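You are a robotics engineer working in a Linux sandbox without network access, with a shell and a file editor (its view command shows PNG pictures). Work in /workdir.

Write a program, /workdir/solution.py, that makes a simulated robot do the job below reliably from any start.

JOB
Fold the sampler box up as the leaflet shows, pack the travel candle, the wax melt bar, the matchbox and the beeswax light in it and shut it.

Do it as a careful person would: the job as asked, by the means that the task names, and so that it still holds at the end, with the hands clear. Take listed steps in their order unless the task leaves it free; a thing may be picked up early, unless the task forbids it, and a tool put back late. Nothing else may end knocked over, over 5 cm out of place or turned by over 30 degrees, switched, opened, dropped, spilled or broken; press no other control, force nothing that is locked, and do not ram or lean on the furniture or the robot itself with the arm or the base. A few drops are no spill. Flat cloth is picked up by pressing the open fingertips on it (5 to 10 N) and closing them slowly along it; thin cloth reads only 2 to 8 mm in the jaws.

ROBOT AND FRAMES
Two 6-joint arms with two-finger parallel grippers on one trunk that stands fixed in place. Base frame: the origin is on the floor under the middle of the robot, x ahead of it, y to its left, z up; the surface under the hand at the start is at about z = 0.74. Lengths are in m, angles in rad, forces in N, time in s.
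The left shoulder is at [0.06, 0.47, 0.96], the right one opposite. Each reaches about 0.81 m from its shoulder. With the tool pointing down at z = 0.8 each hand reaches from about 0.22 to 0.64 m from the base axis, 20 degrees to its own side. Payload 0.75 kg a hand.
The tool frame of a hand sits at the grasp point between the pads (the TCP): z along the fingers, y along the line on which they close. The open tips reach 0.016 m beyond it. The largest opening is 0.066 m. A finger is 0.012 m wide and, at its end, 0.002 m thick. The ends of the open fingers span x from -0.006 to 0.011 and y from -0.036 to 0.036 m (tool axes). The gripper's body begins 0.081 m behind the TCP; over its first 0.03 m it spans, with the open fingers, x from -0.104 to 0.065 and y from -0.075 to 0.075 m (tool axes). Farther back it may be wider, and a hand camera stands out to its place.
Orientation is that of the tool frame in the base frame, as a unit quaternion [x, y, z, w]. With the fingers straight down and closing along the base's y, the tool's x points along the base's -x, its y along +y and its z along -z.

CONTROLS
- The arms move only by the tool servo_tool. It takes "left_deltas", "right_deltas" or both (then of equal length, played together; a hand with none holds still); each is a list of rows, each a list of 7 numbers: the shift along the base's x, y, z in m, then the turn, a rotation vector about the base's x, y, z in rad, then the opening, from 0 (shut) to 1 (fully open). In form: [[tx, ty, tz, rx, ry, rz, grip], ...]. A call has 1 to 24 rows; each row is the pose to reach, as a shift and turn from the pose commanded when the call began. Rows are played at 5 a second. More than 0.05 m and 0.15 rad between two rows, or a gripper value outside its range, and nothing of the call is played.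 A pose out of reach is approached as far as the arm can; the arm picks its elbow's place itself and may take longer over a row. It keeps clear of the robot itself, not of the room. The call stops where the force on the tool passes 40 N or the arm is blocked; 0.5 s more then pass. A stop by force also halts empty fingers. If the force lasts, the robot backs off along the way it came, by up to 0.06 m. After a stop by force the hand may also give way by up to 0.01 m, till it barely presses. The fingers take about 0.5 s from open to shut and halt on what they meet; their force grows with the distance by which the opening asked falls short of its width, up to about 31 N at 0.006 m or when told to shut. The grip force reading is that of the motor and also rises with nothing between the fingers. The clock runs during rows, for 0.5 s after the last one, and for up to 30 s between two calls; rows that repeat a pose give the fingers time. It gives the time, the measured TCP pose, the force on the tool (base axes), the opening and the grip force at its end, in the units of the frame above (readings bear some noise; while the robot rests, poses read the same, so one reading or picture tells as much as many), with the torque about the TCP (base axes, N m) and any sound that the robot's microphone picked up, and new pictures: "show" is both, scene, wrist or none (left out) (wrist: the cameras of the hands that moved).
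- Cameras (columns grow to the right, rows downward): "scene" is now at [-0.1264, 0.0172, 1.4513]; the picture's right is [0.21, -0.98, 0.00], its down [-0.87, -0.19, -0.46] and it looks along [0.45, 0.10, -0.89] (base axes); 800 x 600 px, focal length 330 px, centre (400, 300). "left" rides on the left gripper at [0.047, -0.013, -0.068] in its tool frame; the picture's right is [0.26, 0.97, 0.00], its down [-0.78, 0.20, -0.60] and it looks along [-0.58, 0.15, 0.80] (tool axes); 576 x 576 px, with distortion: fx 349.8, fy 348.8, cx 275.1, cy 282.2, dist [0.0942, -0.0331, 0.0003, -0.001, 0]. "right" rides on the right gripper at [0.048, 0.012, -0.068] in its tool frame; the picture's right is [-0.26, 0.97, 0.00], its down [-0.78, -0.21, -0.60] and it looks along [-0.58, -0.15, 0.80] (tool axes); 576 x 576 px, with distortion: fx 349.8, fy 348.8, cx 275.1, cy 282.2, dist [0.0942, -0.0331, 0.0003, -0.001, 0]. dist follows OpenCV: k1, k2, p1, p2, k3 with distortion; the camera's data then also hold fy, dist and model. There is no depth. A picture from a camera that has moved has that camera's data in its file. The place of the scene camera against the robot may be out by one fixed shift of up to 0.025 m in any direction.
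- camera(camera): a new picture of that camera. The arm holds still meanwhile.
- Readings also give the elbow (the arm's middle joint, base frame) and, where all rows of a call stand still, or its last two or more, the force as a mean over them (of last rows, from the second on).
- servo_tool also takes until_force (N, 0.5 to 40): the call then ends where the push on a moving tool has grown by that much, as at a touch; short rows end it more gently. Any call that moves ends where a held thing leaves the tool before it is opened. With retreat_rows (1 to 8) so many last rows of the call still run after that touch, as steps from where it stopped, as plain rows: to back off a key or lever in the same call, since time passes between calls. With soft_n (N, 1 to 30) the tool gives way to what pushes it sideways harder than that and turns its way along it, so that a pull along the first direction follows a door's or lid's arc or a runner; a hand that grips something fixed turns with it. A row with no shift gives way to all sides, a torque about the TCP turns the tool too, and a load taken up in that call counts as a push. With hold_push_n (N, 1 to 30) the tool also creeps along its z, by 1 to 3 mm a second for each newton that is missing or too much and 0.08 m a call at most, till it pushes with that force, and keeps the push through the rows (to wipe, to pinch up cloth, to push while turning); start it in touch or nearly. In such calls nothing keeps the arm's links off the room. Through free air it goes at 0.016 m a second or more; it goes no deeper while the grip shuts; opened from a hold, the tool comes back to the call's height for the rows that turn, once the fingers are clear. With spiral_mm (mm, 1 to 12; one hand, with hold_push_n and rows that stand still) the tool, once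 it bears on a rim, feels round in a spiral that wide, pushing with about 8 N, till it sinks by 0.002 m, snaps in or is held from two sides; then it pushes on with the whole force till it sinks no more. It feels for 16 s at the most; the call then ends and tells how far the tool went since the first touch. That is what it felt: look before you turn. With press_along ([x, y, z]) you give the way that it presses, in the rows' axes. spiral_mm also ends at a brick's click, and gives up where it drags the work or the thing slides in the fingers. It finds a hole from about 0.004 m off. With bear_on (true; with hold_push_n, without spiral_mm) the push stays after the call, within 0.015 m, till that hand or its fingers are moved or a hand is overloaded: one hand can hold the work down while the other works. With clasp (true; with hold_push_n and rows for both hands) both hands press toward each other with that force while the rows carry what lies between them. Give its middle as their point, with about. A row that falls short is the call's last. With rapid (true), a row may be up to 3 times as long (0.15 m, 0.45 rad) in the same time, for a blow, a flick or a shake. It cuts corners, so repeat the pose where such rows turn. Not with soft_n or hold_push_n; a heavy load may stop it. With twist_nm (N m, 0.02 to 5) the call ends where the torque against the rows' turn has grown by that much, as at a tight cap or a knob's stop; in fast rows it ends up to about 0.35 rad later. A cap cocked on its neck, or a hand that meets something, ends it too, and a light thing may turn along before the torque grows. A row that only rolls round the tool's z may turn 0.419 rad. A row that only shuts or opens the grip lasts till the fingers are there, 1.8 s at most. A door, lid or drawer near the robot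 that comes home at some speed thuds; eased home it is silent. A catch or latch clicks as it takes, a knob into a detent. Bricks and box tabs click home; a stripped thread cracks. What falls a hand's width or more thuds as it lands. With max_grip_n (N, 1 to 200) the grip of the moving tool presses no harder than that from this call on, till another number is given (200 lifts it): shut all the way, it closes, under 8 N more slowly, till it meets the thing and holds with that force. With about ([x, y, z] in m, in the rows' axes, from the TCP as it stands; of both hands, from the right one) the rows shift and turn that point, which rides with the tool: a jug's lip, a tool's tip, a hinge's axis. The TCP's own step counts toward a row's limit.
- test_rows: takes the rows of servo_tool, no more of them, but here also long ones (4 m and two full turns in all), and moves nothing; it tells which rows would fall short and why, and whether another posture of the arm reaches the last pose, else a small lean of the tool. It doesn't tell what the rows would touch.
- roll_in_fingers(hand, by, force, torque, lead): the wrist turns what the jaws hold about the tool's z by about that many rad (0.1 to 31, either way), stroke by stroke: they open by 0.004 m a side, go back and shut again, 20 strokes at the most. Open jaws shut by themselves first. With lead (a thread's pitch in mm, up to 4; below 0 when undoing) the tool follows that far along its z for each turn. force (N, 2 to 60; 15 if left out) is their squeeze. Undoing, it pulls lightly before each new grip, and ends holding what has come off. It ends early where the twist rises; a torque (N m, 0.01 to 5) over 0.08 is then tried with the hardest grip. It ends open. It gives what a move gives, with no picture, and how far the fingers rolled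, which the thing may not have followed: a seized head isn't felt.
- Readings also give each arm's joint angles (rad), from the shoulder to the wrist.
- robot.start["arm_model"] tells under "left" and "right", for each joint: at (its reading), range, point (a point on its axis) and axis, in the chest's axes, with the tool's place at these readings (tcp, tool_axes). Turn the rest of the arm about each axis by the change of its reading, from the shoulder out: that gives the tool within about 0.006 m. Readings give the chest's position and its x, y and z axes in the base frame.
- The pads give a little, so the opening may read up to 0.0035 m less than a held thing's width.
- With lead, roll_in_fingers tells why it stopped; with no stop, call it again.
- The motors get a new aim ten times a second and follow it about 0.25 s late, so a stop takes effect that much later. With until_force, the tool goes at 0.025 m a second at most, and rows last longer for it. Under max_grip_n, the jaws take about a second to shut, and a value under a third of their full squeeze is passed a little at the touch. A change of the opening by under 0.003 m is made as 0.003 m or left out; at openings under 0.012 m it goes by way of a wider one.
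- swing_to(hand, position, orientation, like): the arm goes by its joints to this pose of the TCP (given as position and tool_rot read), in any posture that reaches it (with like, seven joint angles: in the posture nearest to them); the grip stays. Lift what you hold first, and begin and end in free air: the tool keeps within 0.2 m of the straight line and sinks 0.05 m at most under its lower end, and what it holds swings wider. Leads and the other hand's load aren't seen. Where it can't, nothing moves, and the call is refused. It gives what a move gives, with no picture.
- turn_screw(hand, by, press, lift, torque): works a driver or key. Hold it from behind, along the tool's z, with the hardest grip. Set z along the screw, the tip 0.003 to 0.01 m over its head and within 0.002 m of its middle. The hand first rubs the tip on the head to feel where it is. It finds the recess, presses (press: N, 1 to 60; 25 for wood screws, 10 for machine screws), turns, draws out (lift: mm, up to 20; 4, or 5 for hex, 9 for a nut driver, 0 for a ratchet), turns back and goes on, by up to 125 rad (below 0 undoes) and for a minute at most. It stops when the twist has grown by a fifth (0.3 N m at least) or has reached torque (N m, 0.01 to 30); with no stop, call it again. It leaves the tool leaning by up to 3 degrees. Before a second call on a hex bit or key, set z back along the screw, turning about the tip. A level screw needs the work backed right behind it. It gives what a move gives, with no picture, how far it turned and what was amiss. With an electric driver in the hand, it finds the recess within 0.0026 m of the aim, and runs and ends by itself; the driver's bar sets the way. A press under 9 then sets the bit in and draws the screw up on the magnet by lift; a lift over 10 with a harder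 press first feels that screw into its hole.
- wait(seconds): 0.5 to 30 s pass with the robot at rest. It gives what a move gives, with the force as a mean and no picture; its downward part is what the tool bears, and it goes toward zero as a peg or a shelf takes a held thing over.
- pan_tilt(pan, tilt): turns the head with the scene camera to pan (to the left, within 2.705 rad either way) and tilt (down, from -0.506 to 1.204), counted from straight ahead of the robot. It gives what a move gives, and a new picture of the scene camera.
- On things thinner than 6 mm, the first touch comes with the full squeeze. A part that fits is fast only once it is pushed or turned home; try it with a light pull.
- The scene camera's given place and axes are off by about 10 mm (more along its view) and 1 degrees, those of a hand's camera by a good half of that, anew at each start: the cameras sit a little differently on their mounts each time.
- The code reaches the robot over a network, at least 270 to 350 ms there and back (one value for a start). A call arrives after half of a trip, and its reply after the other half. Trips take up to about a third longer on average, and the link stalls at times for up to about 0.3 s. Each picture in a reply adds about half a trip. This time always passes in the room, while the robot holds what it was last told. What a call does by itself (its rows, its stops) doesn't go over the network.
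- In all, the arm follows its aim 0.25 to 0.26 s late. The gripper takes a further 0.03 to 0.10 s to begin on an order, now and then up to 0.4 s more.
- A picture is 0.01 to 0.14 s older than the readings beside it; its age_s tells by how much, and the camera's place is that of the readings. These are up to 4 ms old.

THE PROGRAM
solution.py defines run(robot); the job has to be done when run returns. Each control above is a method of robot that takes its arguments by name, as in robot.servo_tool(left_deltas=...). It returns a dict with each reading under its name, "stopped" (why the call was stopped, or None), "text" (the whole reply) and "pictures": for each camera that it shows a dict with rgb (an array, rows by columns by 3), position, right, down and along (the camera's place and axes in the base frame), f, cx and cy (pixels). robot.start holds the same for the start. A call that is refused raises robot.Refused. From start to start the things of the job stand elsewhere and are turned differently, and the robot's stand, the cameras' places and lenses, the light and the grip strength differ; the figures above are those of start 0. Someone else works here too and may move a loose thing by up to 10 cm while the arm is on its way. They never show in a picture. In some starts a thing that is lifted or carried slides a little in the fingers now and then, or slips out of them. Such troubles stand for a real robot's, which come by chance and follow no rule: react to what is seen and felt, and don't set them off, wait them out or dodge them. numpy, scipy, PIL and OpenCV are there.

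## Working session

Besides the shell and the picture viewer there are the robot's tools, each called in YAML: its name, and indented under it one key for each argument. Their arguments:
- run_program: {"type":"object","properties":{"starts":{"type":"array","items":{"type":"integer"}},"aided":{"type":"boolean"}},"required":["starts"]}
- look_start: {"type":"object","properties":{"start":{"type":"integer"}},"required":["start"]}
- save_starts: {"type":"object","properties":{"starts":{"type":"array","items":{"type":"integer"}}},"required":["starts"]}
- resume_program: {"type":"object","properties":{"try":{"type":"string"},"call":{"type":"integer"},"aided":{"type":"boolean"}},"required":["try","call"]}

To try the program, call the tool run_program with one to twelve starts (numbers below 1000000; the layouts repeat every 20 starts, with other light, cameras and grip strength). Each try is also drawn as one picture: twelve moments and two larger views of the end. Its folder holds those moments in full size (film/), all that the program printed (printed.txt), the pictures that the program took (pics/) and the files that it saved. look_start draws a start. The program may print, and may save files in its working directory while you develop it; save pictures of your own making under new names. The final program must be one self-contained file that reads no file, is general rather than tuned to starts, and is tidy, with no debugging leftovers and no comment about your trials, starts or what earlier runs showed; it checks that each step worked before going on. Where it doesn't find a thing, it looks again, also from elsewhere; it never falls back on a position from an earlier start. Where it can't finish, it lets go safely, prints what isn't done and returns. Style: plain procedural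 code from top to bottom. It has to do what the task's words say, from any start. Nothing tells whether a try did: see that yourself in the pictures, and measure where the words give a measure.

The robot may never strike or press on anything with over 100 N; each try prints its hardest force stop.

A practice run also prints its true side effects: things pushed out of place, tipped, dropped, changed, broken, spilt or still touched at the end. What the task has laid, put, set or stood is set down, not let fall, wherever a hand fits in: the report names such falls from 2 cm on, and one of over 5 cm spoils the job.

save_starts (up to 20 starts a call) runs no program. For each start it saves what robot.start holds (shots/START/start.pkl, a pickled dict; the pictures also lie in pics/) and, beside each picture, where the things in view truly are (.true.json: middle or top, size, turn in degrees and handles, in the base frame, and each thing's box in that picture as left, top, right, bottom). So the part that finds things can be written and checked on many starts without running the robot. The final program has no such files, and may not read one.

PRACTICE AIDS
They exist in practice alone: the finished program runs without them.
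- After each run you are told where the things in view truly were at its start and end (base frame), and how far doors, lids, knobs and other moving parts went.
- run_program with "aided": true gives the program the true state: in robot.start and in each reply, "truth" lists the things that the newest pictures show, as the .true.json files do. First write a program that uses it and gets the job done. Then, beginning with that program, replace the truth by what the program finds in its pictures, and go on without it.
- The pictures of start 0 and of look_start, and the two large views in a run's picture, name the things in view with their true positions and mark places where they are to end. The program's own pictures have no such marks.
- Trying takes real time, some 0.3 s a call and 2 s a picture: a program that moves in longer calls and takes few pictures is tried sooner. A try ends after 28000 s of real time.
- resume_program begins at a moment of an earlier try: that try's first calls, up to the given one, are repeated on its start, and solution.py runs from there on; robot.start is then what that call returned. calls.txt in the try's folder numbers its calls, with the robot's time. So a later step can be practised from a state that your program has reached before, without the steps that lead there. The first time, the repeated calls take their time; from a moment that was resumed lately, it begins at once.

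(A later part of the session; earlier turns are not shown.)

```bash
cd /workdir; sed -n 1425,1809p dev/main.py
```

```text
def station(place):
    return np.array([place[0], place[1] * S["near"], np.pi * (S["near"] > 0)])


def angle_of(name):
    return S["angles"].get(name, 0.0)


def scene_box():
    """A view of the scene camera with the hands out of its way, and the box's place in it."""
    step_aside()
    for _ in range(2):
        view = scene_view()
        place, score = find_box(view, S["box"], 0.15, 40) if S["angles"] else find_box(view, np.array([0.43, 0, 0]), 0.3, 180)
        if score > 0.4:
            return view, place
    raise Failed("the box is not seen")


def find_blank():
    """Find the flat blank, and set both arms and the scene camera right by it."""
    S["scene"] = np.zeros(6)
    call("pan_tilt", pan=0.0, tilt=HEAD_TILT)
    S["box"] = first = scene_box()[1]
    S["near"] = 1 if np.cos(first[2]) < 0 else -1
    sights = []
    for hand, way in zip(roles(), (-1, 1)):
        k = side_of(hand)
        p, R = at(np.array([0, way * 0.195, 0.145]), slant(0, 0, way * Y))
        away = (p - shoulder(hand)) * [1, 1, 0]
        tour = [(p - unit(away) * max(np.linalg.norm(away) - 0.54, 0), R)]
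        tour += [(mm(x, k * y, 140) + TABLE * UP, slant(toward_x, k * toward_y, camera_side)) for x, y, toward_x, toward_y, camera_side in (
            (390, 130, 0, 0, -X), (430, 140, 0, -45, -X), (440, 40, 0, -30, -k * Y), (420, 80, 0, 20, -X), (350, 60, 25, 15, -X))]
        for where in tour:
            travel(hand, where, 1)
            if look(hand, first=True):
                (origin, axes), (p, R) = box_frame(), pose(hand)
                sights.append((hand, joints(hand), (p - origin) @ axes, axes.T @ R))
                calibrate(sights)
        if sum(sight[0] == hand for sight in sights) < 3:
            raise Failed(f"the {hand} camera does not show the blank")
        park(hand)
    view, second = scene_box()
    if np.abs((second - first) * [1, 1, 0.2]).max() > 0.012:
        raise Failed("the blank has moved")
    S["scene"] = fit_box(view, {}, {}, np.r_[0, 0, 0, S["box"][:2] - second[:2], 0], (0.01, 0.01, 0.07, 0.02, 0.02, 0.015), (8, 6, 4, 3, 2, 2))[0]
    view = corrected(view, S["scene"])
    survey(view, ITEMS)
    S["room"] = map_room(view)
    change = way_to(station(SIDES_AT))
    S["busy"] = clearance(footprint(box_parts(), [S["box"] + share * change for share in shares(change)] + [station(FRONT_AT)]))


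def clear_away(name):
    """Move a thing aside where it lies in the way of the folding."""
    if on_map(S["busy"], S["items"][name]) < ITEMS[name]["radius"] + 0.012:
        hand = hand_for(name)
        pick(hand, name)
        put_aside()
        if spy(hand, name, 0.05) is None:
            raise Failed(f"the {name} is not where it was put")


def bring(place):
    """Slide the box to where the next step is within reach of both hands."""
    (f, b, n), target = roles(), station(place)
    start, sent, weights = S["box"], None, np.array([1, 1, 0.2])
    for near_enough in (0.009, 0.009, 0.009, 0.012, 0.015, 0.02):
        if S["locked"]:
            hand, point, R = f, mm(75 * n, -70, 135), slant(0, 0, n * X)
        elif angle_of(("side", n)) > 75:
            hand, point, R = b, mm(50 * n, 90, 115), slant(0, -5, Y)
        else:
            hand, point, R = f, mm(0, -120, 90), slant(0, 10, -Y)
        make_way(b if hand == f else f)
        watch(hand, point, R)
        if np.abs(way_to(target) * weights).max() < near_enough:
            return
        if S["locked"]:
            carry(f, "front", mm(0, -112, 0), n * X, target)
        elif angle_of(("side", n)) > 75:
            carry(b, ("side", n), mm(124 * n, 40, 0), Y, target)
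        else:
            followed = 1.0 if sent is None else np.clip(-way_to(start) * weights @ sent / (sent @ sent), 0.6, 1.0)
            start, sent = S["box"], way_to(target) / followed * weights
            drag({b: (mm(0, 200, 2.8), slant(0, -10, Y), 7), f: (mm(0, -120, 2.8), R, 10)}, start + sent / weights)
    raise Failed("the box does not slide to its place")


def crease(hand, name, edge, R, view, end=80.0, over=20.0):
    """Pry a flat panel up till it stays high enough for a finger to get behind it."""
    for _ in range(7):
        watch(hand, *view, unknown={name: (0, 110)})
        if angle_of(name) >= 28:
            return
        pry(hand, name, edge, R, {name: end}, over, 0.5, 8.5 if angle_of(name) < 4 else 6.5)
    raise Failed(f"the panel {name} does not lift")


def bend(hand, name, edge, R, view, wanted, end, press, ear=None):
    """Bend a creased panel over, farther and harder each time, till it springs back no more than to the wanted angle."""
    for more in (0, 4, 8):
        if angle_of(name) < wanted:
            sweep(hand, name, edge, R, end + more, press * (1 + more / 16), 4)
            watch(hand, *view, unknown={name: (20, 120), **({ear: (-45, 0)} if ear else {})})
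    if angle_of(name) < wanted - 4:
        raise Failed(f"the panel {name} does not stay up")


def raise_sides():
    f, b, n = roles()
    near, near_edge, near_R = ("side", n), mm(136 * n, 25, 0), slant(-8 * n, -18, Y)
    far, far_edge, far_R = ("side", -n), mm(-136 * n, -15, 0), slant(8 * n, 25, -Y)
    near_view, far_view = (mm(105 * n, 100, 80), near_R), (mm(-105 * n, -90, 80), far_R)
    bring(SIDES_AT)
    if angle_of(far) < 28:
        park(f)
        hold(b, mm(30 * n, 35, 2.8), lean(90 + 10 * n, -28), 13)
        crease(f, far, far_edge, far_R, far_view)
        park(f)
        let_go()
    if angle_of(near) < 78:
        park(b)
        hold(f, mm(-45 * n, -12, 2.8), lean(270, -33), 12)
        crease(b, near, near_edge, near_R, near_view)
        bend(b, near, near_edge, near_R, near_view, 82, 143, 14, ("back ear", n))
        S["angles"]["front ear", n] = angle_of(("back ear", n))
        park(b)
        let_go()
    park(f)
    hold(b, mm(30 * n, 35, 2.8), lean(90 + 10 * n, -28), 10)
    crease(f, far, far_edge, far_R, far_view)
    bend(f, far, far_edge, slant(0, 25, -Y), far_view, 82, 143, 11, ("front ear", -n))
    S["angles"]["back ear", -n] = angle_of(("front ear", -n))
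    park(f)
    let_go()
    park(b)


def fold_ears(end):
    f, b, n = roles()
    hand, holder, way = (f, b, -1) if end == "front" else (b, f, 1)
    ears = [(end + " ear", s) for s in (n, -n)]
    view = mm(0, 135 * way, 115), slant(0, 0, way * Y)
    bring(SIDES_AT if end == "front" else FRONT_AT)
    park(hand)
    hold(holder, mm(0, 190 if end == "front" else -160, 2.8), lean(90 * way, 20), 10)
    watch(hand, *view, unknown={ear: (-50, 110) for ear in ears})
    for ear in ears:
        for angle in (152, 158, 162):
            if angle_of(ear) < 79:
                swing_ear(hand, ear, angle)
                watch(hand, *view, unknown={ear: (0, 110)})
        if angle_of(ear) < 74:
            raise Failed(f"the {end} ears do not stay in")
    park(hand)
    let_go()
    park(holder)


def see_front():
    """Look at the strip of the front wall from above the box's near side."""
    f, b, n = roles()
    point = np.array([0.088 * n, spot("inner", mm(0, -185.8, 0), {})[1] / 2 - 0.04, 0.115])
    watch(f, point, slant(-15 * n, 0, n * X), unknown=dict.fromkeys(("front", "top", "inner"), (0, 72)), height=0.13)


def roll_front():
    f, b, n = roles()
    if angle_of("front") > 80:
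        return
    bring(FRONT_AT)
    park(f)
    hold(b, mm(0, 35, 2.8), lean(90, -34), 13, 0)
    for _ in range(8):
        see_front()
        if angle_of("front") > 38 and angle_of("top") + angle_of("inner") > 58:
            roll(f)
            park(b)
            return
        if angle_of("front") > 15:
            raise_front(f)
        else:
            edge, R = mm(0, -185.8, 0), slant(0, 8, n * X)
            pry(f, "inner", edge, R, dict(front=60, top=16, inner=10), 0, 1, 6.5 if spot("inner", edge, {})[2] < 0.005 else 5.5, 0.012)
    raise Failed("the front wall does not come up")


def lock_front():
    """Roll the front wall and press its tabs into their slots till they click."""
    f, b, n = roles()
    roll_front()
    for _ in range(3):
        S["locked"] = S["clicks"] > 0
        if S["locked"]:
            watch(f, mm(75 * n, -70, 135), slant(0, 0, n * X))
        else:
            see_front()
        if angle_of("front") < 80:
            raise Failed("the front wall has sprung open")
        seat(f)
        if S["clicks"]:
            S["locked"] = True
            S["angles"].update(LOCKED)
            return
        clamp(f, "front", mm(0, -103, 0), n * X)
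        unclamp(f)
    raise Failed("the inner wall's tabs have not clicked home")


def fold_wings():
    f, b, n = roles()
    bring(WINGS_AT)
    if angle_of(("wing", n)) < 88:
        park(f)
        hold(b, mm(-45 * n, 235, 2.8), lean(90, -30), 14)
        edge, R = mm(123.3 * n, 205, 0), slant(-8 * n, 20, -Y)
        view = mm(95 * n, 130, 90), R
        crease(f, ("wing", n), edge, R, view)
        bend(f, ("wing", n), edge, R, view, 88, 156, 1)
        park(f)
        let_go()
    park(b)
    hold(f, mm(30 * n, 195, 2.8), lean(270, -32), 15, 0.6)
    edge, view = mm(-10 * n, 324.9, 0), (mm(-20 * n, 370, 80), slant(0, -25, Y))
    crease(b, "flap", edge, slant(0, -10, n * X), view, 70, 0)
    bend(b, "flap", edge, slant(0, -30, n * X), view, 58, 112, 0)
    edge, R = mm(-123.3 * n, 235, 0), slant(8 * n, -25, Y)
    view = mm(-95 * n, 310, 80), R
    crease(b, ("wing", -n), edge, R, view)
    bend(b, ("wing", -n), edge, slant(0, -28, Y), view, 88, 150, 1)
    park(b)
    let_go()
    park(f)


def pack(name):
    if is_packed(name):
        return
    hand = hand_for(name)
    bring(PACKING_AT)
    make_way(*HANDS)
    for _ in range(3):
        pick(hand, name)
        if S["load"]["R"][2, 2] < -0.995 and S["load"]["width"] == ITEMS[name]["grips"][0][1]:
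            break
        put_aside()
    else:
        raise Failed(f"the {name} cannot be taken upright")
    watch(hand, mm(20 * S["near"], 0, 100), slant(0, 0, S["near"] * X), opening=None, height=CARRY_Z)
    check_load()
    settle(hand, slot(name, CARRY_Z), 0.002)
    set_down(*slot(name, CARD + GRASP_Z))
    if spy(hand, name, 0.04) is None or not is_packed(name):
        raise Failed(f"the {name} is not seen in the box")


def raise_lid():
    f, b, n = roles()
    view = mm(115 * n, 220, 175), slant(-15 * n, -10, n * X)
    bring(PACKING_AT)
    for _ in range(3):
        park(f)
        watch(b, *view, unknown={"back": (0, 90), "lid": (0, 60)}, height=0.19)
        if spot("lid", mm(0, 283.5, 0), {})[2] > 0.035:
            return
        watch(f, mm(60 * n, -20, 120), slant(0, 20, Y))
        clamp(f, ("side", n), mm(128 * n, 30, 0), Y, 30, 10)
        watch(b, mm(30 * n, 300, 120), slant(-15 * n, -10, n * X), unknown={"flap": (30, 110)})
        lift_lid(b)
        unclamp(f)
    raise Failed("the lid does not come up")


def lower_lid():
    """Swing the lid over the box till its wings are inside, and keep it there."""
    f, b, n = roles()
    start = angle_of("back") + 0.75 * angle_of("lid")
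    watch(f, mm(60 * n, -80, 120), slant(0, 20, Y))
    clamp(f, ("side", n), mm(128 * n, -45, 0), Y, 40, 10)
    travel(b, lid_tip(start, 0.06), 0, 0.19)
    settle(b, lid_tip(start, 0.01), 0.003)
    push(b, [(lid_tip(angle), polar(Y, angle + 90)) for angle in np.linspace(start, 128, 22)])
    unclamp(f)
    park(f)
    push(b, [(lid_tip(angle), polar(Y, angle + 90)) for angle in np.linspace(128, AJAR, 8)])
    S["angles"].update({"back": 89.5, "lid": AJAR - 92, ("back ear", 1): 89.5, ("back ear", -1): 89.5})


def corner_grip(total, flap, gap=0.0, width=0.033):
    """Pose with one fingertip on the flap and the other on the lid, for the sum of the back wall's and the lid's angles."""
    low = spot("flap", np.array([0, FLAP_Y + 0.023, 0]), {"lid": total - angle_of("back"), "flap": flap})
    lean_by = np.degrees(np.arcsin(0.023 * np.sin(np.radians(flap)) / width)) + total - 180
    return pad(low + gap * unit([0, -1, 2.5]), slant(0, max(lean_by, 10), S["near"] * X), width / OPENING, -Y)


def tuck_flap():
    """Take the lid over by its front corner, back the box with the other hand, and bring the flap down behind the front wall."""
    f, b, n = roles()
    watch(f, mm(80 * n, -100, 140), slant(-15 * n, 20, n * X), unknown={"lid": (55, 80), "flap": (0, 110)}, height=0.14)
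    total, flap = angle_of("back") + angle_of("lid"), angle_of("flap")
    travel(f, corner_grip(total, flap, 0.035)[:2], 0.5, 0.14)
    settle(f, corner_grip(total, flap, 0.012)[:2], 0.002)
    push(f, [(corner_grip(angle, flap, gap), 0 * UP) for angle, gap in ((total, 0.006), (total, 0), (AJAR + 2, 0), (AJAR + 2, 0))])
    withdraw(b, mm(0, 50, 40))
    R = lean(-90, 35)
    travel(b, at(mm(0, 105, 40), R, 0.6), 0.6, 0.12)
    settle(b, at(mm(0, 92, 40), R, 0.6), 0.002)
    push(b, [(at(mm(0, y, 40), R, 0.6), 0 * UP) for y in (88, 85, 83, 83)])
    S["angles"]["lid"] = AJAR + 2 - angle_of("back")
    if not look(f):
        raise Failed("the box is not seen")
    keys = np.array([(AJAR + 2, flap), (AJAR + 2, 92), (161, 110), (169, 108)])
    steps = np.vstack([np.linspace(one, two, 4, endpoint=False) for one, two in zip(keys, keys[1:])] + [keys[-1:]] * 2)
    push(f, [(corner_grip(*step), min(k / 6, 0.8) * Y) for k, step in enumerate(steps)])


def press_lid():
    f, b, n = roles()

    def on_lid(total, lean_by=12, opening=1.0):
        return pad(spot("lid", np.array([0, FLAP_Y - 0.032, 0]), {"lid": total - angle_of("back")}), slant(0, lean_by, n * X), opening, Y)

    push(f, [(on_lid(169, lean_by, opening), 0 * UP) for lean_by, opening in ((24, 0.55), (19, 0.65), (15, 0.75), (12, 0.87), (12, 1))])
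    push(f, [(on_lid(total), -force * UP) for total, force in ((171, 1), (174, 1), (177, 2), (180, 2), (181, 3), (181, 4), (181, 4))])
    call("wait", seconds=5)
    withdraw(f, 0.06 * UP)
    withdraw(b, mm(0, 40, 40))
    S["angles"].update(back=90.0, lid=90.0, flap=90.0)
    watch(f, mm(80 * n, -100, 120), slant(-15 * n, 20, n * X), unknown={"lid": (60, 95)}, height=0.13)
    if angle_of("back") + angle_of("lid") < 176:
        raise Failed("the lid stays ajar")


def recover():
    """Put down what is held, take both hands off the box and find everything again."""
    S["holding"] = {}
    if S["load"] and holds(S["load"]["hand"], S["load"]["width"]):
        drive({S["load"]["hand"]: [pose(S["load"]["hand"])]})
        put_aside()
    S["load"] = None
    for hand in HANDS:
        release(hand, 0.014)
    if "room" in S:
        view, S["box"] = scene_box()
        survey(view, [name for name in ITEMS if name not in S["items"] or not is_packed(name)])


def attempt(robot, step, *arguments):
    """Do a step, starting it afresh where it fails; tells whether it got done."""
    for tries in range(TRIES):
        try:
            if tries:
                recover()
            step(*arguments)
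            return True
        except (Failed, robot.Refused) as trouble:
            print(f"{step.__name__.replace('_', ' ')}: {trouble}")
    return False


STEPS = [("finding the blank and the things", find_blank),
         *[(f"moving the {name} out of the way", clear_away, name) for name in SLOTS],
         ("raising the sides", raise_sides),
         ("folding in the front ears", fold_ears, "front"),
         ("folding in the back ears", fold_ears, "back"),
         ("rolling the front wall", lock_front),
         ("folding the lid's wings and flap", fold_wings),
         *[(f"packing the {name}", pack, name) for name in SLOTS],
         ("raising the lid", raise_lid),
         ("lowering the lid", lower_lid),
         ("tucking in the flap", tuck_flap),
         ("pressing the lid shut", press_lid)]


def run(robot):
    begin(robot)
    for index, (_, *step) in enumerate(STEPS):
        if not attempt(robot, *step):
            attempt(robot, recover)
            print("Not done:", ", ".join(entry[0] for entry in STEPS[index:]))
            return
    attempt(robot, step_aside)
    print("The box is folded, packed and shut.")
```

```bash
cd /workdir; sed -n 1230,1425p dev/main.py; cat dev/tr.py; cat dev/t35.py; cat dev/t30.py
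```

```text
    return 1 if hand == "left" else -1


def hand_for(name):
    return "left" if S["items"][name][1] > 0.03 else "right"


def park(*hands, height=0.146):
    for hand in hands:
        k = side_of(hand)
        travel(hand, (np.array([0.41, 0.27 * k, TABLE + height]), slant(0, -10 * k, Y * k)), 1, height - 0.036)


def make_way(*hands):
    """Park those of some hands that are over the middle of the table."""
    park(*[hand for hand in hands if goal(hand)[0][1] * side_of(hand) < 0.25])


def step_aside():
    """Raise both hands out of the scene camera's way."""
    paths = {}
    for hand in HANDS:
        p, R = goal(hand)
        above = (np.r_[p[:2], max(p[2], TABLE + 0.13)], R)
        paths[hand] = between((p, R), above) + swing(hand, above, (np.array([0.33, 0.44 * side_of(hand), TABLE + 0.27]), DOWN))
    drive(paths)


def survey(view, names):
    """Find things on the table, first in a view of the scene camera and then with the head turned to either side."""
    missing = list(names)
    for pan in (None, -0.45, 0.45, 0.0):
        if pan is not None:
            call("pan_tilt", pan=pan, tilt=HEAD_TILT)
            view = scene_view()
        for name in list(missing):
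            place = find_item(view, name, np.r_[MAP_CENTRE, 0], 0.62)
            if place is not None:
                S["items"][name] = place
                missing.remove(name)
        if pan is None and not missing:
            return
    if missing:
        raise Failed(f"the {missing[0]} is not seen")


def grasps(hand, name, place):
    """Ways to take a thing, the handiest first: tool orientation, width, and the turn that it is off by."""
    centre, options = np.r_[place[:2], TABLE + GRASP_Z], []
    others = [(S["items"][other][:2], ITEMS[other]["radius"]) for other in S["items"] if other != name]
    inward, pivot = unit(np.r_[shoulder(hand)[:2] - place[:2], 0]), S["arm"][hand]["point"][1]
    for (angle, width), skew, flip in product(ITEMS[name]["grips"], (0, 12, -12, 24, -24), (0, 180)):
        if skew and width > 0.045:
            continue
        level = turn(UP, np.degrees(place[2]) + angle + skew + flip - 90) @ DOWN
        tips = [centre[:2] + s * (width / 2 + 0.012) * level[:2, 1] for s in (1, -1)]
        cost = abs(skew) / 6 + 0.4 * (1 - level[:, 0] @ inward) + 3 * (width > ITEMS[name]["grips"][0][1])
        cost += 6 * sum(np.linalg.norm(tip - other) < radius + 0.006 for tip in tips for other, radius in others)
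        for tilt, sideways in product((0, 12, -12, 24, -24, 35, -35), (0, 10, -10)):
            R = level @ turn(Y, tilt) @ turn(X, sideways)
            if np.linalg.norm(centre - 0.2 * R[:, 2] - pivot) < 0.59:
                body = centre + np.array([[-0.14, 0, -0.12], [0, 0.09, -0.09], [0, -0.09, -0.09], [0.075, 0, -0.09]]) @ R.T
                crowded = ((body[:, 0] > 0.58) & (on_map(S["room"], body) < 0.01)).sum()
                options.append((cost + abs(tilt) / 8 + abs(sideways) / 2 + 5 * crowded, R, width, skew))
    return [option[1:] for option in sorted(options, key=lambda option: option[0])]


def choose_grasp(hand, name, place):
    """The handiest grasp that the arm reaches without straightening its wrist."""
    start, centre = goal(hand), np.r_[place[:2], TABLE + GRASP_Z]
    for grasp in grasps(hand, name, place)[:25]:
        above = (centre - 0.1 * grasp[0][:, 2], grasp[0])
        try:
            steps = plan(hand, swing(hand, start, above) + between(above, (centre, grasp[0])))
        except Failed:
            continue
        if min(abs(step[1][4]) for step in steps[-5:]) > 0.2:
            return grasp
    raise Failed(f"the {name} is out of reach")


def spy(hand, name, reach):
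    """Look for a thing near where it was with a hand's camera; tells how far off it is, or None."""
    last = S["items"][name]
    place = find_item(hand_view(hand), name, last, reach)
    if place is None:
        return None
    place[2] = last[2] + wrap(place[2] - last[2], np.radians(ITEMS[name]["period"])) * (ITEMS[name]["period"] > 1)
    S["items"][name] = place
    return np.linalg.norm((place - last) * [1, 1, 0.03])


def holds(hand, width):
    return abs(S["reply"][hand + "_width"] + 0.0015 - width) < 0.006


def pick(hand, name):
    """Close in on a thing by sight and grip it."""
    height = 0.1
    for _ in range(6):
        R, width, skew = choose_grasp(hand, name, S["items"][name])
        centre = np.r_[S["items"][name][:2], TABLE + GRASP_Z]
        if height > 0.05:
            travel(hand, (centre - height * R[:, 2], R), 1)
        else:
            drive({hand: swing(hand, goal(hand), (centre - height * R[:, 2], R))})
        off = spy(hand, name, 0.14 if height > 0.05 else 0.03)
        if off is None and height > 0.05:
            raise Failed(f"the {name} is not where it was")
        if off is not None and height < 0.05 and off < 0.012:
            break
        height = 0.1 if off is None or off > 0.04 else 0.04
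    else:
        raise Failed(f"the {name} is not seen clearly")
    centre = np.r_[S["items"][name][:2], TABLE + GRASP_Z + 0.012 * abs(R[2, 1])]
    settle(hand, (centre - 0.036 * R[:, 2], R), 0.002)
    opening = min(1.0, (width + (0.012 if skew else 0.022)) / OPENING)
    drive({hand: [(centre - back * R[:, 2], R, opening) for back in (0.036, 0.024, 0.012, 0, 0)]})
    shut_fingers(hand, 14)
    if not holds(hand, width):
        raise Failed(f"the {name} is not gripped")
    S["load"] = dict(hand=hand, name=name, R=R, width=width)


def release(hand, wider):
    """Open the fingers a little where they are and lift them clear."""
    (p, R), opening = pose(hand), min(1.0, (S["reply"][hand + "_width"] + wider) / OPENING)
    drive({hand: [(p, R, opening)] * 3 + [(p + z * UP, R) for z in (0.015, 0.035, 0.06) if p[2] < TABLE + 0.2]}, max_grip_n=200)


def check_load():
    if not holds(S["load"]["hand"], S["load"]["width"]):
        name, S["load"] = S["load"]["name"], None
        raise Failed(f"the {name} has slipped from the fingers")


def set_down(p, R):
    """Lower the held thing till it stands, and let go of it."""
    hand, name = S["load"]["hand"], S["load"]["name"]
    drive({hand: between(goal(hand), (p + 0.012 * UP, R), 0.02)}, touch=True)
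    drive({hand: [(p + z * UP, R) for z in (0.012, 0.006, 0.001, -0.004, -0.004)]}, touch=True)
    check_load()
    if pose(hand)[0][2] > p[2] + 0.009:
        raise Failed(f"something is in the {name}'s way")
    S["load"], S["items"][name] = None, np.r_[p[:2], S["items"][name][2]]
    release(hand, 0.0105)


def free_spot(hand, name, nearest, farthest):
    """The next place where a thing is in nothing's way, within some distances from a hand's shoulder."""
    spots = np.array(list(product(np.arange(0.28, 0.62, 0.01), side_of(hand) * np.arange(0.1, 0.66, 0.01))))
    gaps = [on_map(S["room"], spots) + 0.01, on_map(S["busy"], spots) - 0.005]
    gaps += [np.linalg.norm(spots - place[:2], axis=1) - ITEMS[other]["radius"] - 0.005 for other, place in S["items"].items() if other != name]
    tight = np.maximum(0.025 + ITEMS[name]["radius"] - np.array(gaps), 0).sum(0)
    reach = np.linalg.norm(spots - shoulder(hand)[:2], axis=1)
    awkward = np.abs(reach - np.clip(reach, nearest, farthest))
    return spots[(np.linalg.norm(spots - S["items"][name][:2], axis=1) + 30 * (tight + awkward)).argmin()]


def put_aside():
    """Stand the held thing on a free spot, turned so that it is easy to take again."""
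    hand, name, R = S["load"]["hand"], S["load"]["name"], S["load"]["R"]
    leaning = R[2, 2] > -0.995
    p = np.r_[free_spot(hand, name, *((0.55, 0.575) if leaning else (0.28, 0.55))), TABLE + GRASP_Z + 0.012 * abs(R[2, 1])]
    away, facing = p - shoulder(hand), R[:, 2] if leaning else -R[:, 0]
    change = bearing(away) - bearing(facing)
    R = rot(change * UP) @ R
    S["items"][name][2] += change
    height = CARRY_Z if S["angles"] else 0.055
    travel(hand, (np.r_[p[:2], TABLE + height], R), None, height)
    set_down(p, R)


def slot(name, height):
    """The tool's pose over a thing's place in the box."""
    origin, axes = box_frame()
    return origin + axes @ [-S["near"] * SLOTS[name][0], -S["near"] * SLOTS[name][1], height], axes @ slant(0, 0, S["near"] * X)


def is_packed(name):
    origin, axes = box_frame()
    return np.all(np.abs((S["items"][name][:2] - origin[:2]) @ axes[:2, :2]) < (0.073, 0.063))


# ---------------------------------------------------------------- the job

HEAD_TILT, TRIES, AJAR = 1.0, 4, 156.0
# Where the box stands for each part of the work: ahead of the robot, and toward the hand at its front wall.
SIDES_AT, FRONT_AT, WINGS_AT, PACKING_AT = (0.407, 0.086), (0.412, -0.025), (0.405, 0.135), (0.39, 0.0)


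def roles():
    """The hand at the front wall, the hand at the lid, and the way along the box's x toward the robot."""
    return HANDS[S["near"] < 0], HANDS[S["near"] > 0], S["near"]


"""dev only: tracing wrappers round main.py"""
import sys,os,glob,pickle,time,traceback
import main as M
from main import *
def short(n): return n if isinstance(n,str) else n[0].replace('front ','f').replace('back ','b')+('+' if n[1]>0 else '-')
TRUE={'front':'front wall','top':'wall top','inner':'inner wall','back':'back wall','lid':'lid','flap':'lid flap'}
for s,w in ((1,'right'),(-1,'left')):
    TRUE.update({('side',s):w+' side',('front ear',s):w+' front ear',('back ear',s):w+' back ear',('wing',s):w+' lid wing'})
D=dict(calls=0,shown={},loud=set(),quiet=False,t0=time.time(),save=True)
def fm(v,n=1): return '('+' '.join(f'{a:.{n}f}' for a in v)+')'
def truth(): return {x['name'].replace('sampler box ',''):x for x in S['reply'].get('truth',[])}
def true_angles(): t=truth(); return {k:t[v]['now'] for k,v in TRUE.items() if v in t}
def true_box(): t=truth().get('sampler box'); return t and np.r_[t['centre'][:2],np.radians(t['yaw'])]
def tstr():
    t=truth()
    if not t: return ''
    A=true_angles(); s=' '.join(f'{short(k)}={v:.0f}' for k,v in A.items() if abs(D['shown'].get(k,0)-v)>1.5); D['shown'].update({k:v for k,v in A.items() if abs(D['shown'].get(k,0)-v)>1.5})
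    b=t.get('sampler box')
    if b:
        now=np.r_[np.array(b['centre'])*1000-[0,0,741],b['yaw']]
        if np.abs(wrap(now-D.get('box',0),360)).max()>2 or b['tilt']: s+=f" box={fm(now,0)}"+(f" tilt={b['tilt']}" if b['tilt'] else ''); D['box']=now
    return s and 'T:'+s
def inbox(p): o,B=box_frame(); return fm((p-o)@B*1000,0)
def say(*a): print(f"#{D['calls']}",*a,flush=True,file=None if D.get('print') else open('trace.txt','a'))
M.print=lambda *a:(print(*a),say(*a))
def caller(k=2): f=sys._getframe(k); return f.f_code.co_name
O={k:getattr(M,k) for k in('call','read_box','best_fit','push','find_item','find_box','attempt','fit_mount','shut_fingers','calibrate')}
def call(name,**a):
    r=O['call'](name,**a); D['calls']+=1
    for l in r['text'].split('\n'):
        if 'heard' in l: say(l[:60])
    if name=='servo_tool':
        for h in HANDS:
            F=np.array(r[h+'_contact_force']); m=np.linalg.norm(F); D.setdefault('log',[]).append((D['calls'],h,S['command'][h],joints(h),F,np.array(r[h+'_moment']),S['side'][h],S['goal'][h]))
            if m>D.get('force',30):
                f=sys._getframe(1)
                while f.f_back and f.f_code.co_name in('drive','push','settle','travel','shut_fingers'): f=f.f_back
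                say('F',h[0],f'{m:.0f}',fm(F,0),f'{f.f_code.co_name}:{f.f_lineno}',*([fm((pose(h)[0]-S['holding'][h][0][0])*1000),fm(S['side'][h],0)] if h in S['holding'] else []))
    if r.get('stopped') and name=='servo_tool': say('STOP',r['stopped'][:70])
    return r
def best_fit(*a):
    r=O['best_fit'](*a); D.setdefault('fits',[]).extend([r]*(len(a)<5)); return r
def draw(view,x,angles,tag):
    im=(255*(view['rgb'][:,:,::-1]/255.)**0.8).astype(np.uint8).copy()
    cv2.drawContours(im,cv2.findContours(view['arm'].astype(np.uint8),cv2.RETR_LIST,cv2.CHAIN_APPROX_NONE)[0],-1,(255,0,255),1)
    e=visible_edges(corrected(view,x),angles)
    for u,c in zip(e['pixel'],e['crease']): cv2.circle(im,tuple(u.round().astype(int)),1,(255,128,0) if c else (0,200,0),-1)
    cv2.imwrite(f"fit{tag}.jpg",im)
def read_box(hand,view,unknown=None,first=False):
    box,A=S['box'].copy(),dict(S['angles']); t0=time.time(); D['fits']=[]; ok=O['read_box'](hand,view,unknown,first); x,angles,counts,_=max(D['fits'],key=merit); names=list(unknown or {}); TA=true_angles()
    if not D['quiet'] or not ok or names:
        say(f"look {hand[0]} {share_found(counts):.2f}"+('' if ok else ' FAILED'),f"r={fm(np.degrees(x[:3]),0)} d={fm(x[3:6]*1000,0)}",
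          ' '.join(f"{short(k)}={angles.get(k,0):.0f}"+(f"/{TA[k]:.0f}" if k in TA else '')+(f"[{counts[family([k]),0].sum():.0f}]" if counts[family([k]),0].sum()<20 else '') for k in names),
          (D['shown'].update({k:TA[k] for k in names if k in TA}) or tstr()),f'{time.time()-t0:.0f}s'*(time.time()-t0>12),*[f'!{short(k)}={angles.get(k,0):.0f}/{v:.0f}' for k,v in TA.items() if k not in names and abs(angles.get(k,0)-v)>5])
    save(D['calls'])
    new=S['box']; S['box']=box; tag=f"{D['calls']:04d}{hand[0]}"; draw(view,x,angles,tag); S['box']=new
    keep={k:v for k,v in view.items() if k in('rgb','p','R','focal','centre','dist','tcp')}; keep['arm']=view['arm'].astype(np.uint8); keep['table']=S['table'].get(hand)
    os.makedirs('views',exist_ok=True); pickle.dump((keep,A,box,names,TA,true_box(),unknown),open(f"views/{tag}.pkl",'wb'))
    return ok
def rep(h,tag=''):
    r=S['reply']; p,R=pose(h)
    say(tag,h[0],f"tip={inbox(p+R@[0.003,0,0.016])} miss={fm((p-goal(h)[0])@box_frame()[1]*1000,0)} F={fm(np.array(r[h+'_contact_force'])@box_frame()[1],0)} w={r[h+'_width']*1000:.0f}",tstr())
def push(hand,stroke,**o):
    who=caller()
    if who not in D['loud']: return O['push'](hand,stroke,**o)
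    n=D.get('chunk',99)
    for k in range(0,len(stroke),n):
        O['push'](hand,stroke[k:k+n],**o); r=S['reply']; O['call']('camera',camera=D.get('camera',hand)); D['calls']+=1; rep(hand,who)
def find_item(view,name,guess,reach):
    p=O['find_item'](view,name,guess,reach); t=truth().get(name); e=''
    if t and p is not None: e='err '+fm((p[:2]-t['centre'][:2])*1000,0)+f" {np.degrees(wrap(p[2]-np.radians(t['yaw']),np.radians(ITEMS[name]['period']))):.0f}"
    if p is None or not D['quiet']: say('spy',name.split()[-1],p is not None and fm(p[:2]*1000,0),e)
    return p
def find_box(view,*a):
    p,s=O['find_box'](view,*a); say(f'find_box {s:.2f}',fm(p*[1000,1000,57.3],0),tstr()); return p,s
def fit_mount(*a):
    r=O['fit_mount'](*a); say(f'mount {r[1]:.2f}'); return r
def calibrate(sights):
    O['calibrate'](sights); h=sights[-1][0]; o,B=box_frame(); tb=true_box()
    say('cal',h[0],fm(np.degrees(S['offset'][h])),'res',*[fm((true_pose(k,q)[0]-o-B@p)*1000,0) for k,q,p,R in sights if k==h and len(sights)%6==0],tb is not None and fm(np.r_[(S['box']-tb)[:2]*1000,np.degrees(wrap(S['box'][2]-tb[2]))]))
def save(tag):
    pickle.dump((D['calls'],{k:(v.astype(np.float16) if k in('room','busy') else v) for k,v in S.items() if k not in('robot','reply')}),open(f"state_{tag}.pkl",'wb'))
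def attempt(robot,step,*a):
    save(D['calls']); say('==',step.__name__,*a,f"t={S['reply']['time']:.0f} real={time.time()-D['t0']:.0f}"); return O['attempt'](robot,step,*a)
for k in O: setattr(M,k,globals().get(k) if k!='shut_fingers' else O[k])
def resume(robot,run,tag):
    S.update(robot=robot,reply=robot.start,clicks=0,load=None,table={},scene=np.zeros(6),items={},near=1); st=pickle.load(open(sorted(glob.glob(f'/workdir/runs/{run}*'))[0]+f'/state_{tag}.pkl','rb'))
    if isinstance(st,dict): st=(st['calls'],{k:v for k,v in st.items() if k not in('table',)})
    D['calls']=st[0]; S.update(offset=dict.fromkeys(HANDS,np.zeros(6)),locked=st[1]['angles'].get('inner',0)>85); S.update(st[1]); S['angles'].update(LOCKED if S['locked'] else {}); return roles()
def peek(tag='',cam='scene'): call('camera',camera=cam); say(tag,tstr())
def sync(): call('camera',camera='scene'); S['angles'].update(true_angles())
def mark(tag): save(tag); say('saved',tag)
def steps(robot,first,last=99):
    for _,*st in M.STEPS[first:last]:
        if not attempt(robot,*st): return False
    return True
def guarded(fn):
    def run(robot):
        try: fn(robot)
        except Exception as e: print('ERR',repr(e),[f'{t.name}:{t.lineno}' for t in traceback.extract_tb(e.__traceback__)][1:7])
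        mark('z'); pickle.dump(D.get('log'),open('log.pkl','wb'))
    return run
import sys; sys.path.insert(0,'/workdir/dev')
from dry import *
patch(); detail('pry','sweep','raise_front','roll','lift_lid','swing_ear','watch'); LIM.update(railx=0.17,table=0.02,hands=0.045); LIM['card ']=0.004
M.pushing=lambda h,w,*a:true_pose(h,solve(h,S['goal'][h],*w[:2])[0])+w[2:]
dry(2); S["box"]=station(SIDES_AT)
a,b=map(int,sys.argv[1:3])
for i,(name,fn,*x) in enumerate(M.STEPS):
    if i<5 or i>=b or (x and x[0] in ITEMS): continue
    S['check']=i>=a; S['box']=station({5:SIDES_AT,6:SIDES_AT,7:FRONT_AT,8:FRONT_AT,9:WINGS_AT}.get(i,PACKING_AT))
    if i>=a: T(name,fn,*x)
    else:
        import io,contextlib
        with contextlib.redirect_stdout(io.StringIO()): fn(*x)
        LOG.clear()
import sys; sys.path.insert(0,'/workdir/dev')
from dry import *
patch(); LIM.update(railx=0.17,table=0.018,hands=0.0); LIM["card "]=-9
for start in map(int,sys.argv[1:]):
    dry(start,check=False); print('start',start,S['box'].round(2))
    for name,fn,*a in M.STEPS[1:]:
        if a and a[0] in ITEMS and a[0] not in S['items']: continue
        T(name,fn,*a,always=False)
    print(S['ncalls'],S['nrows'])
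```

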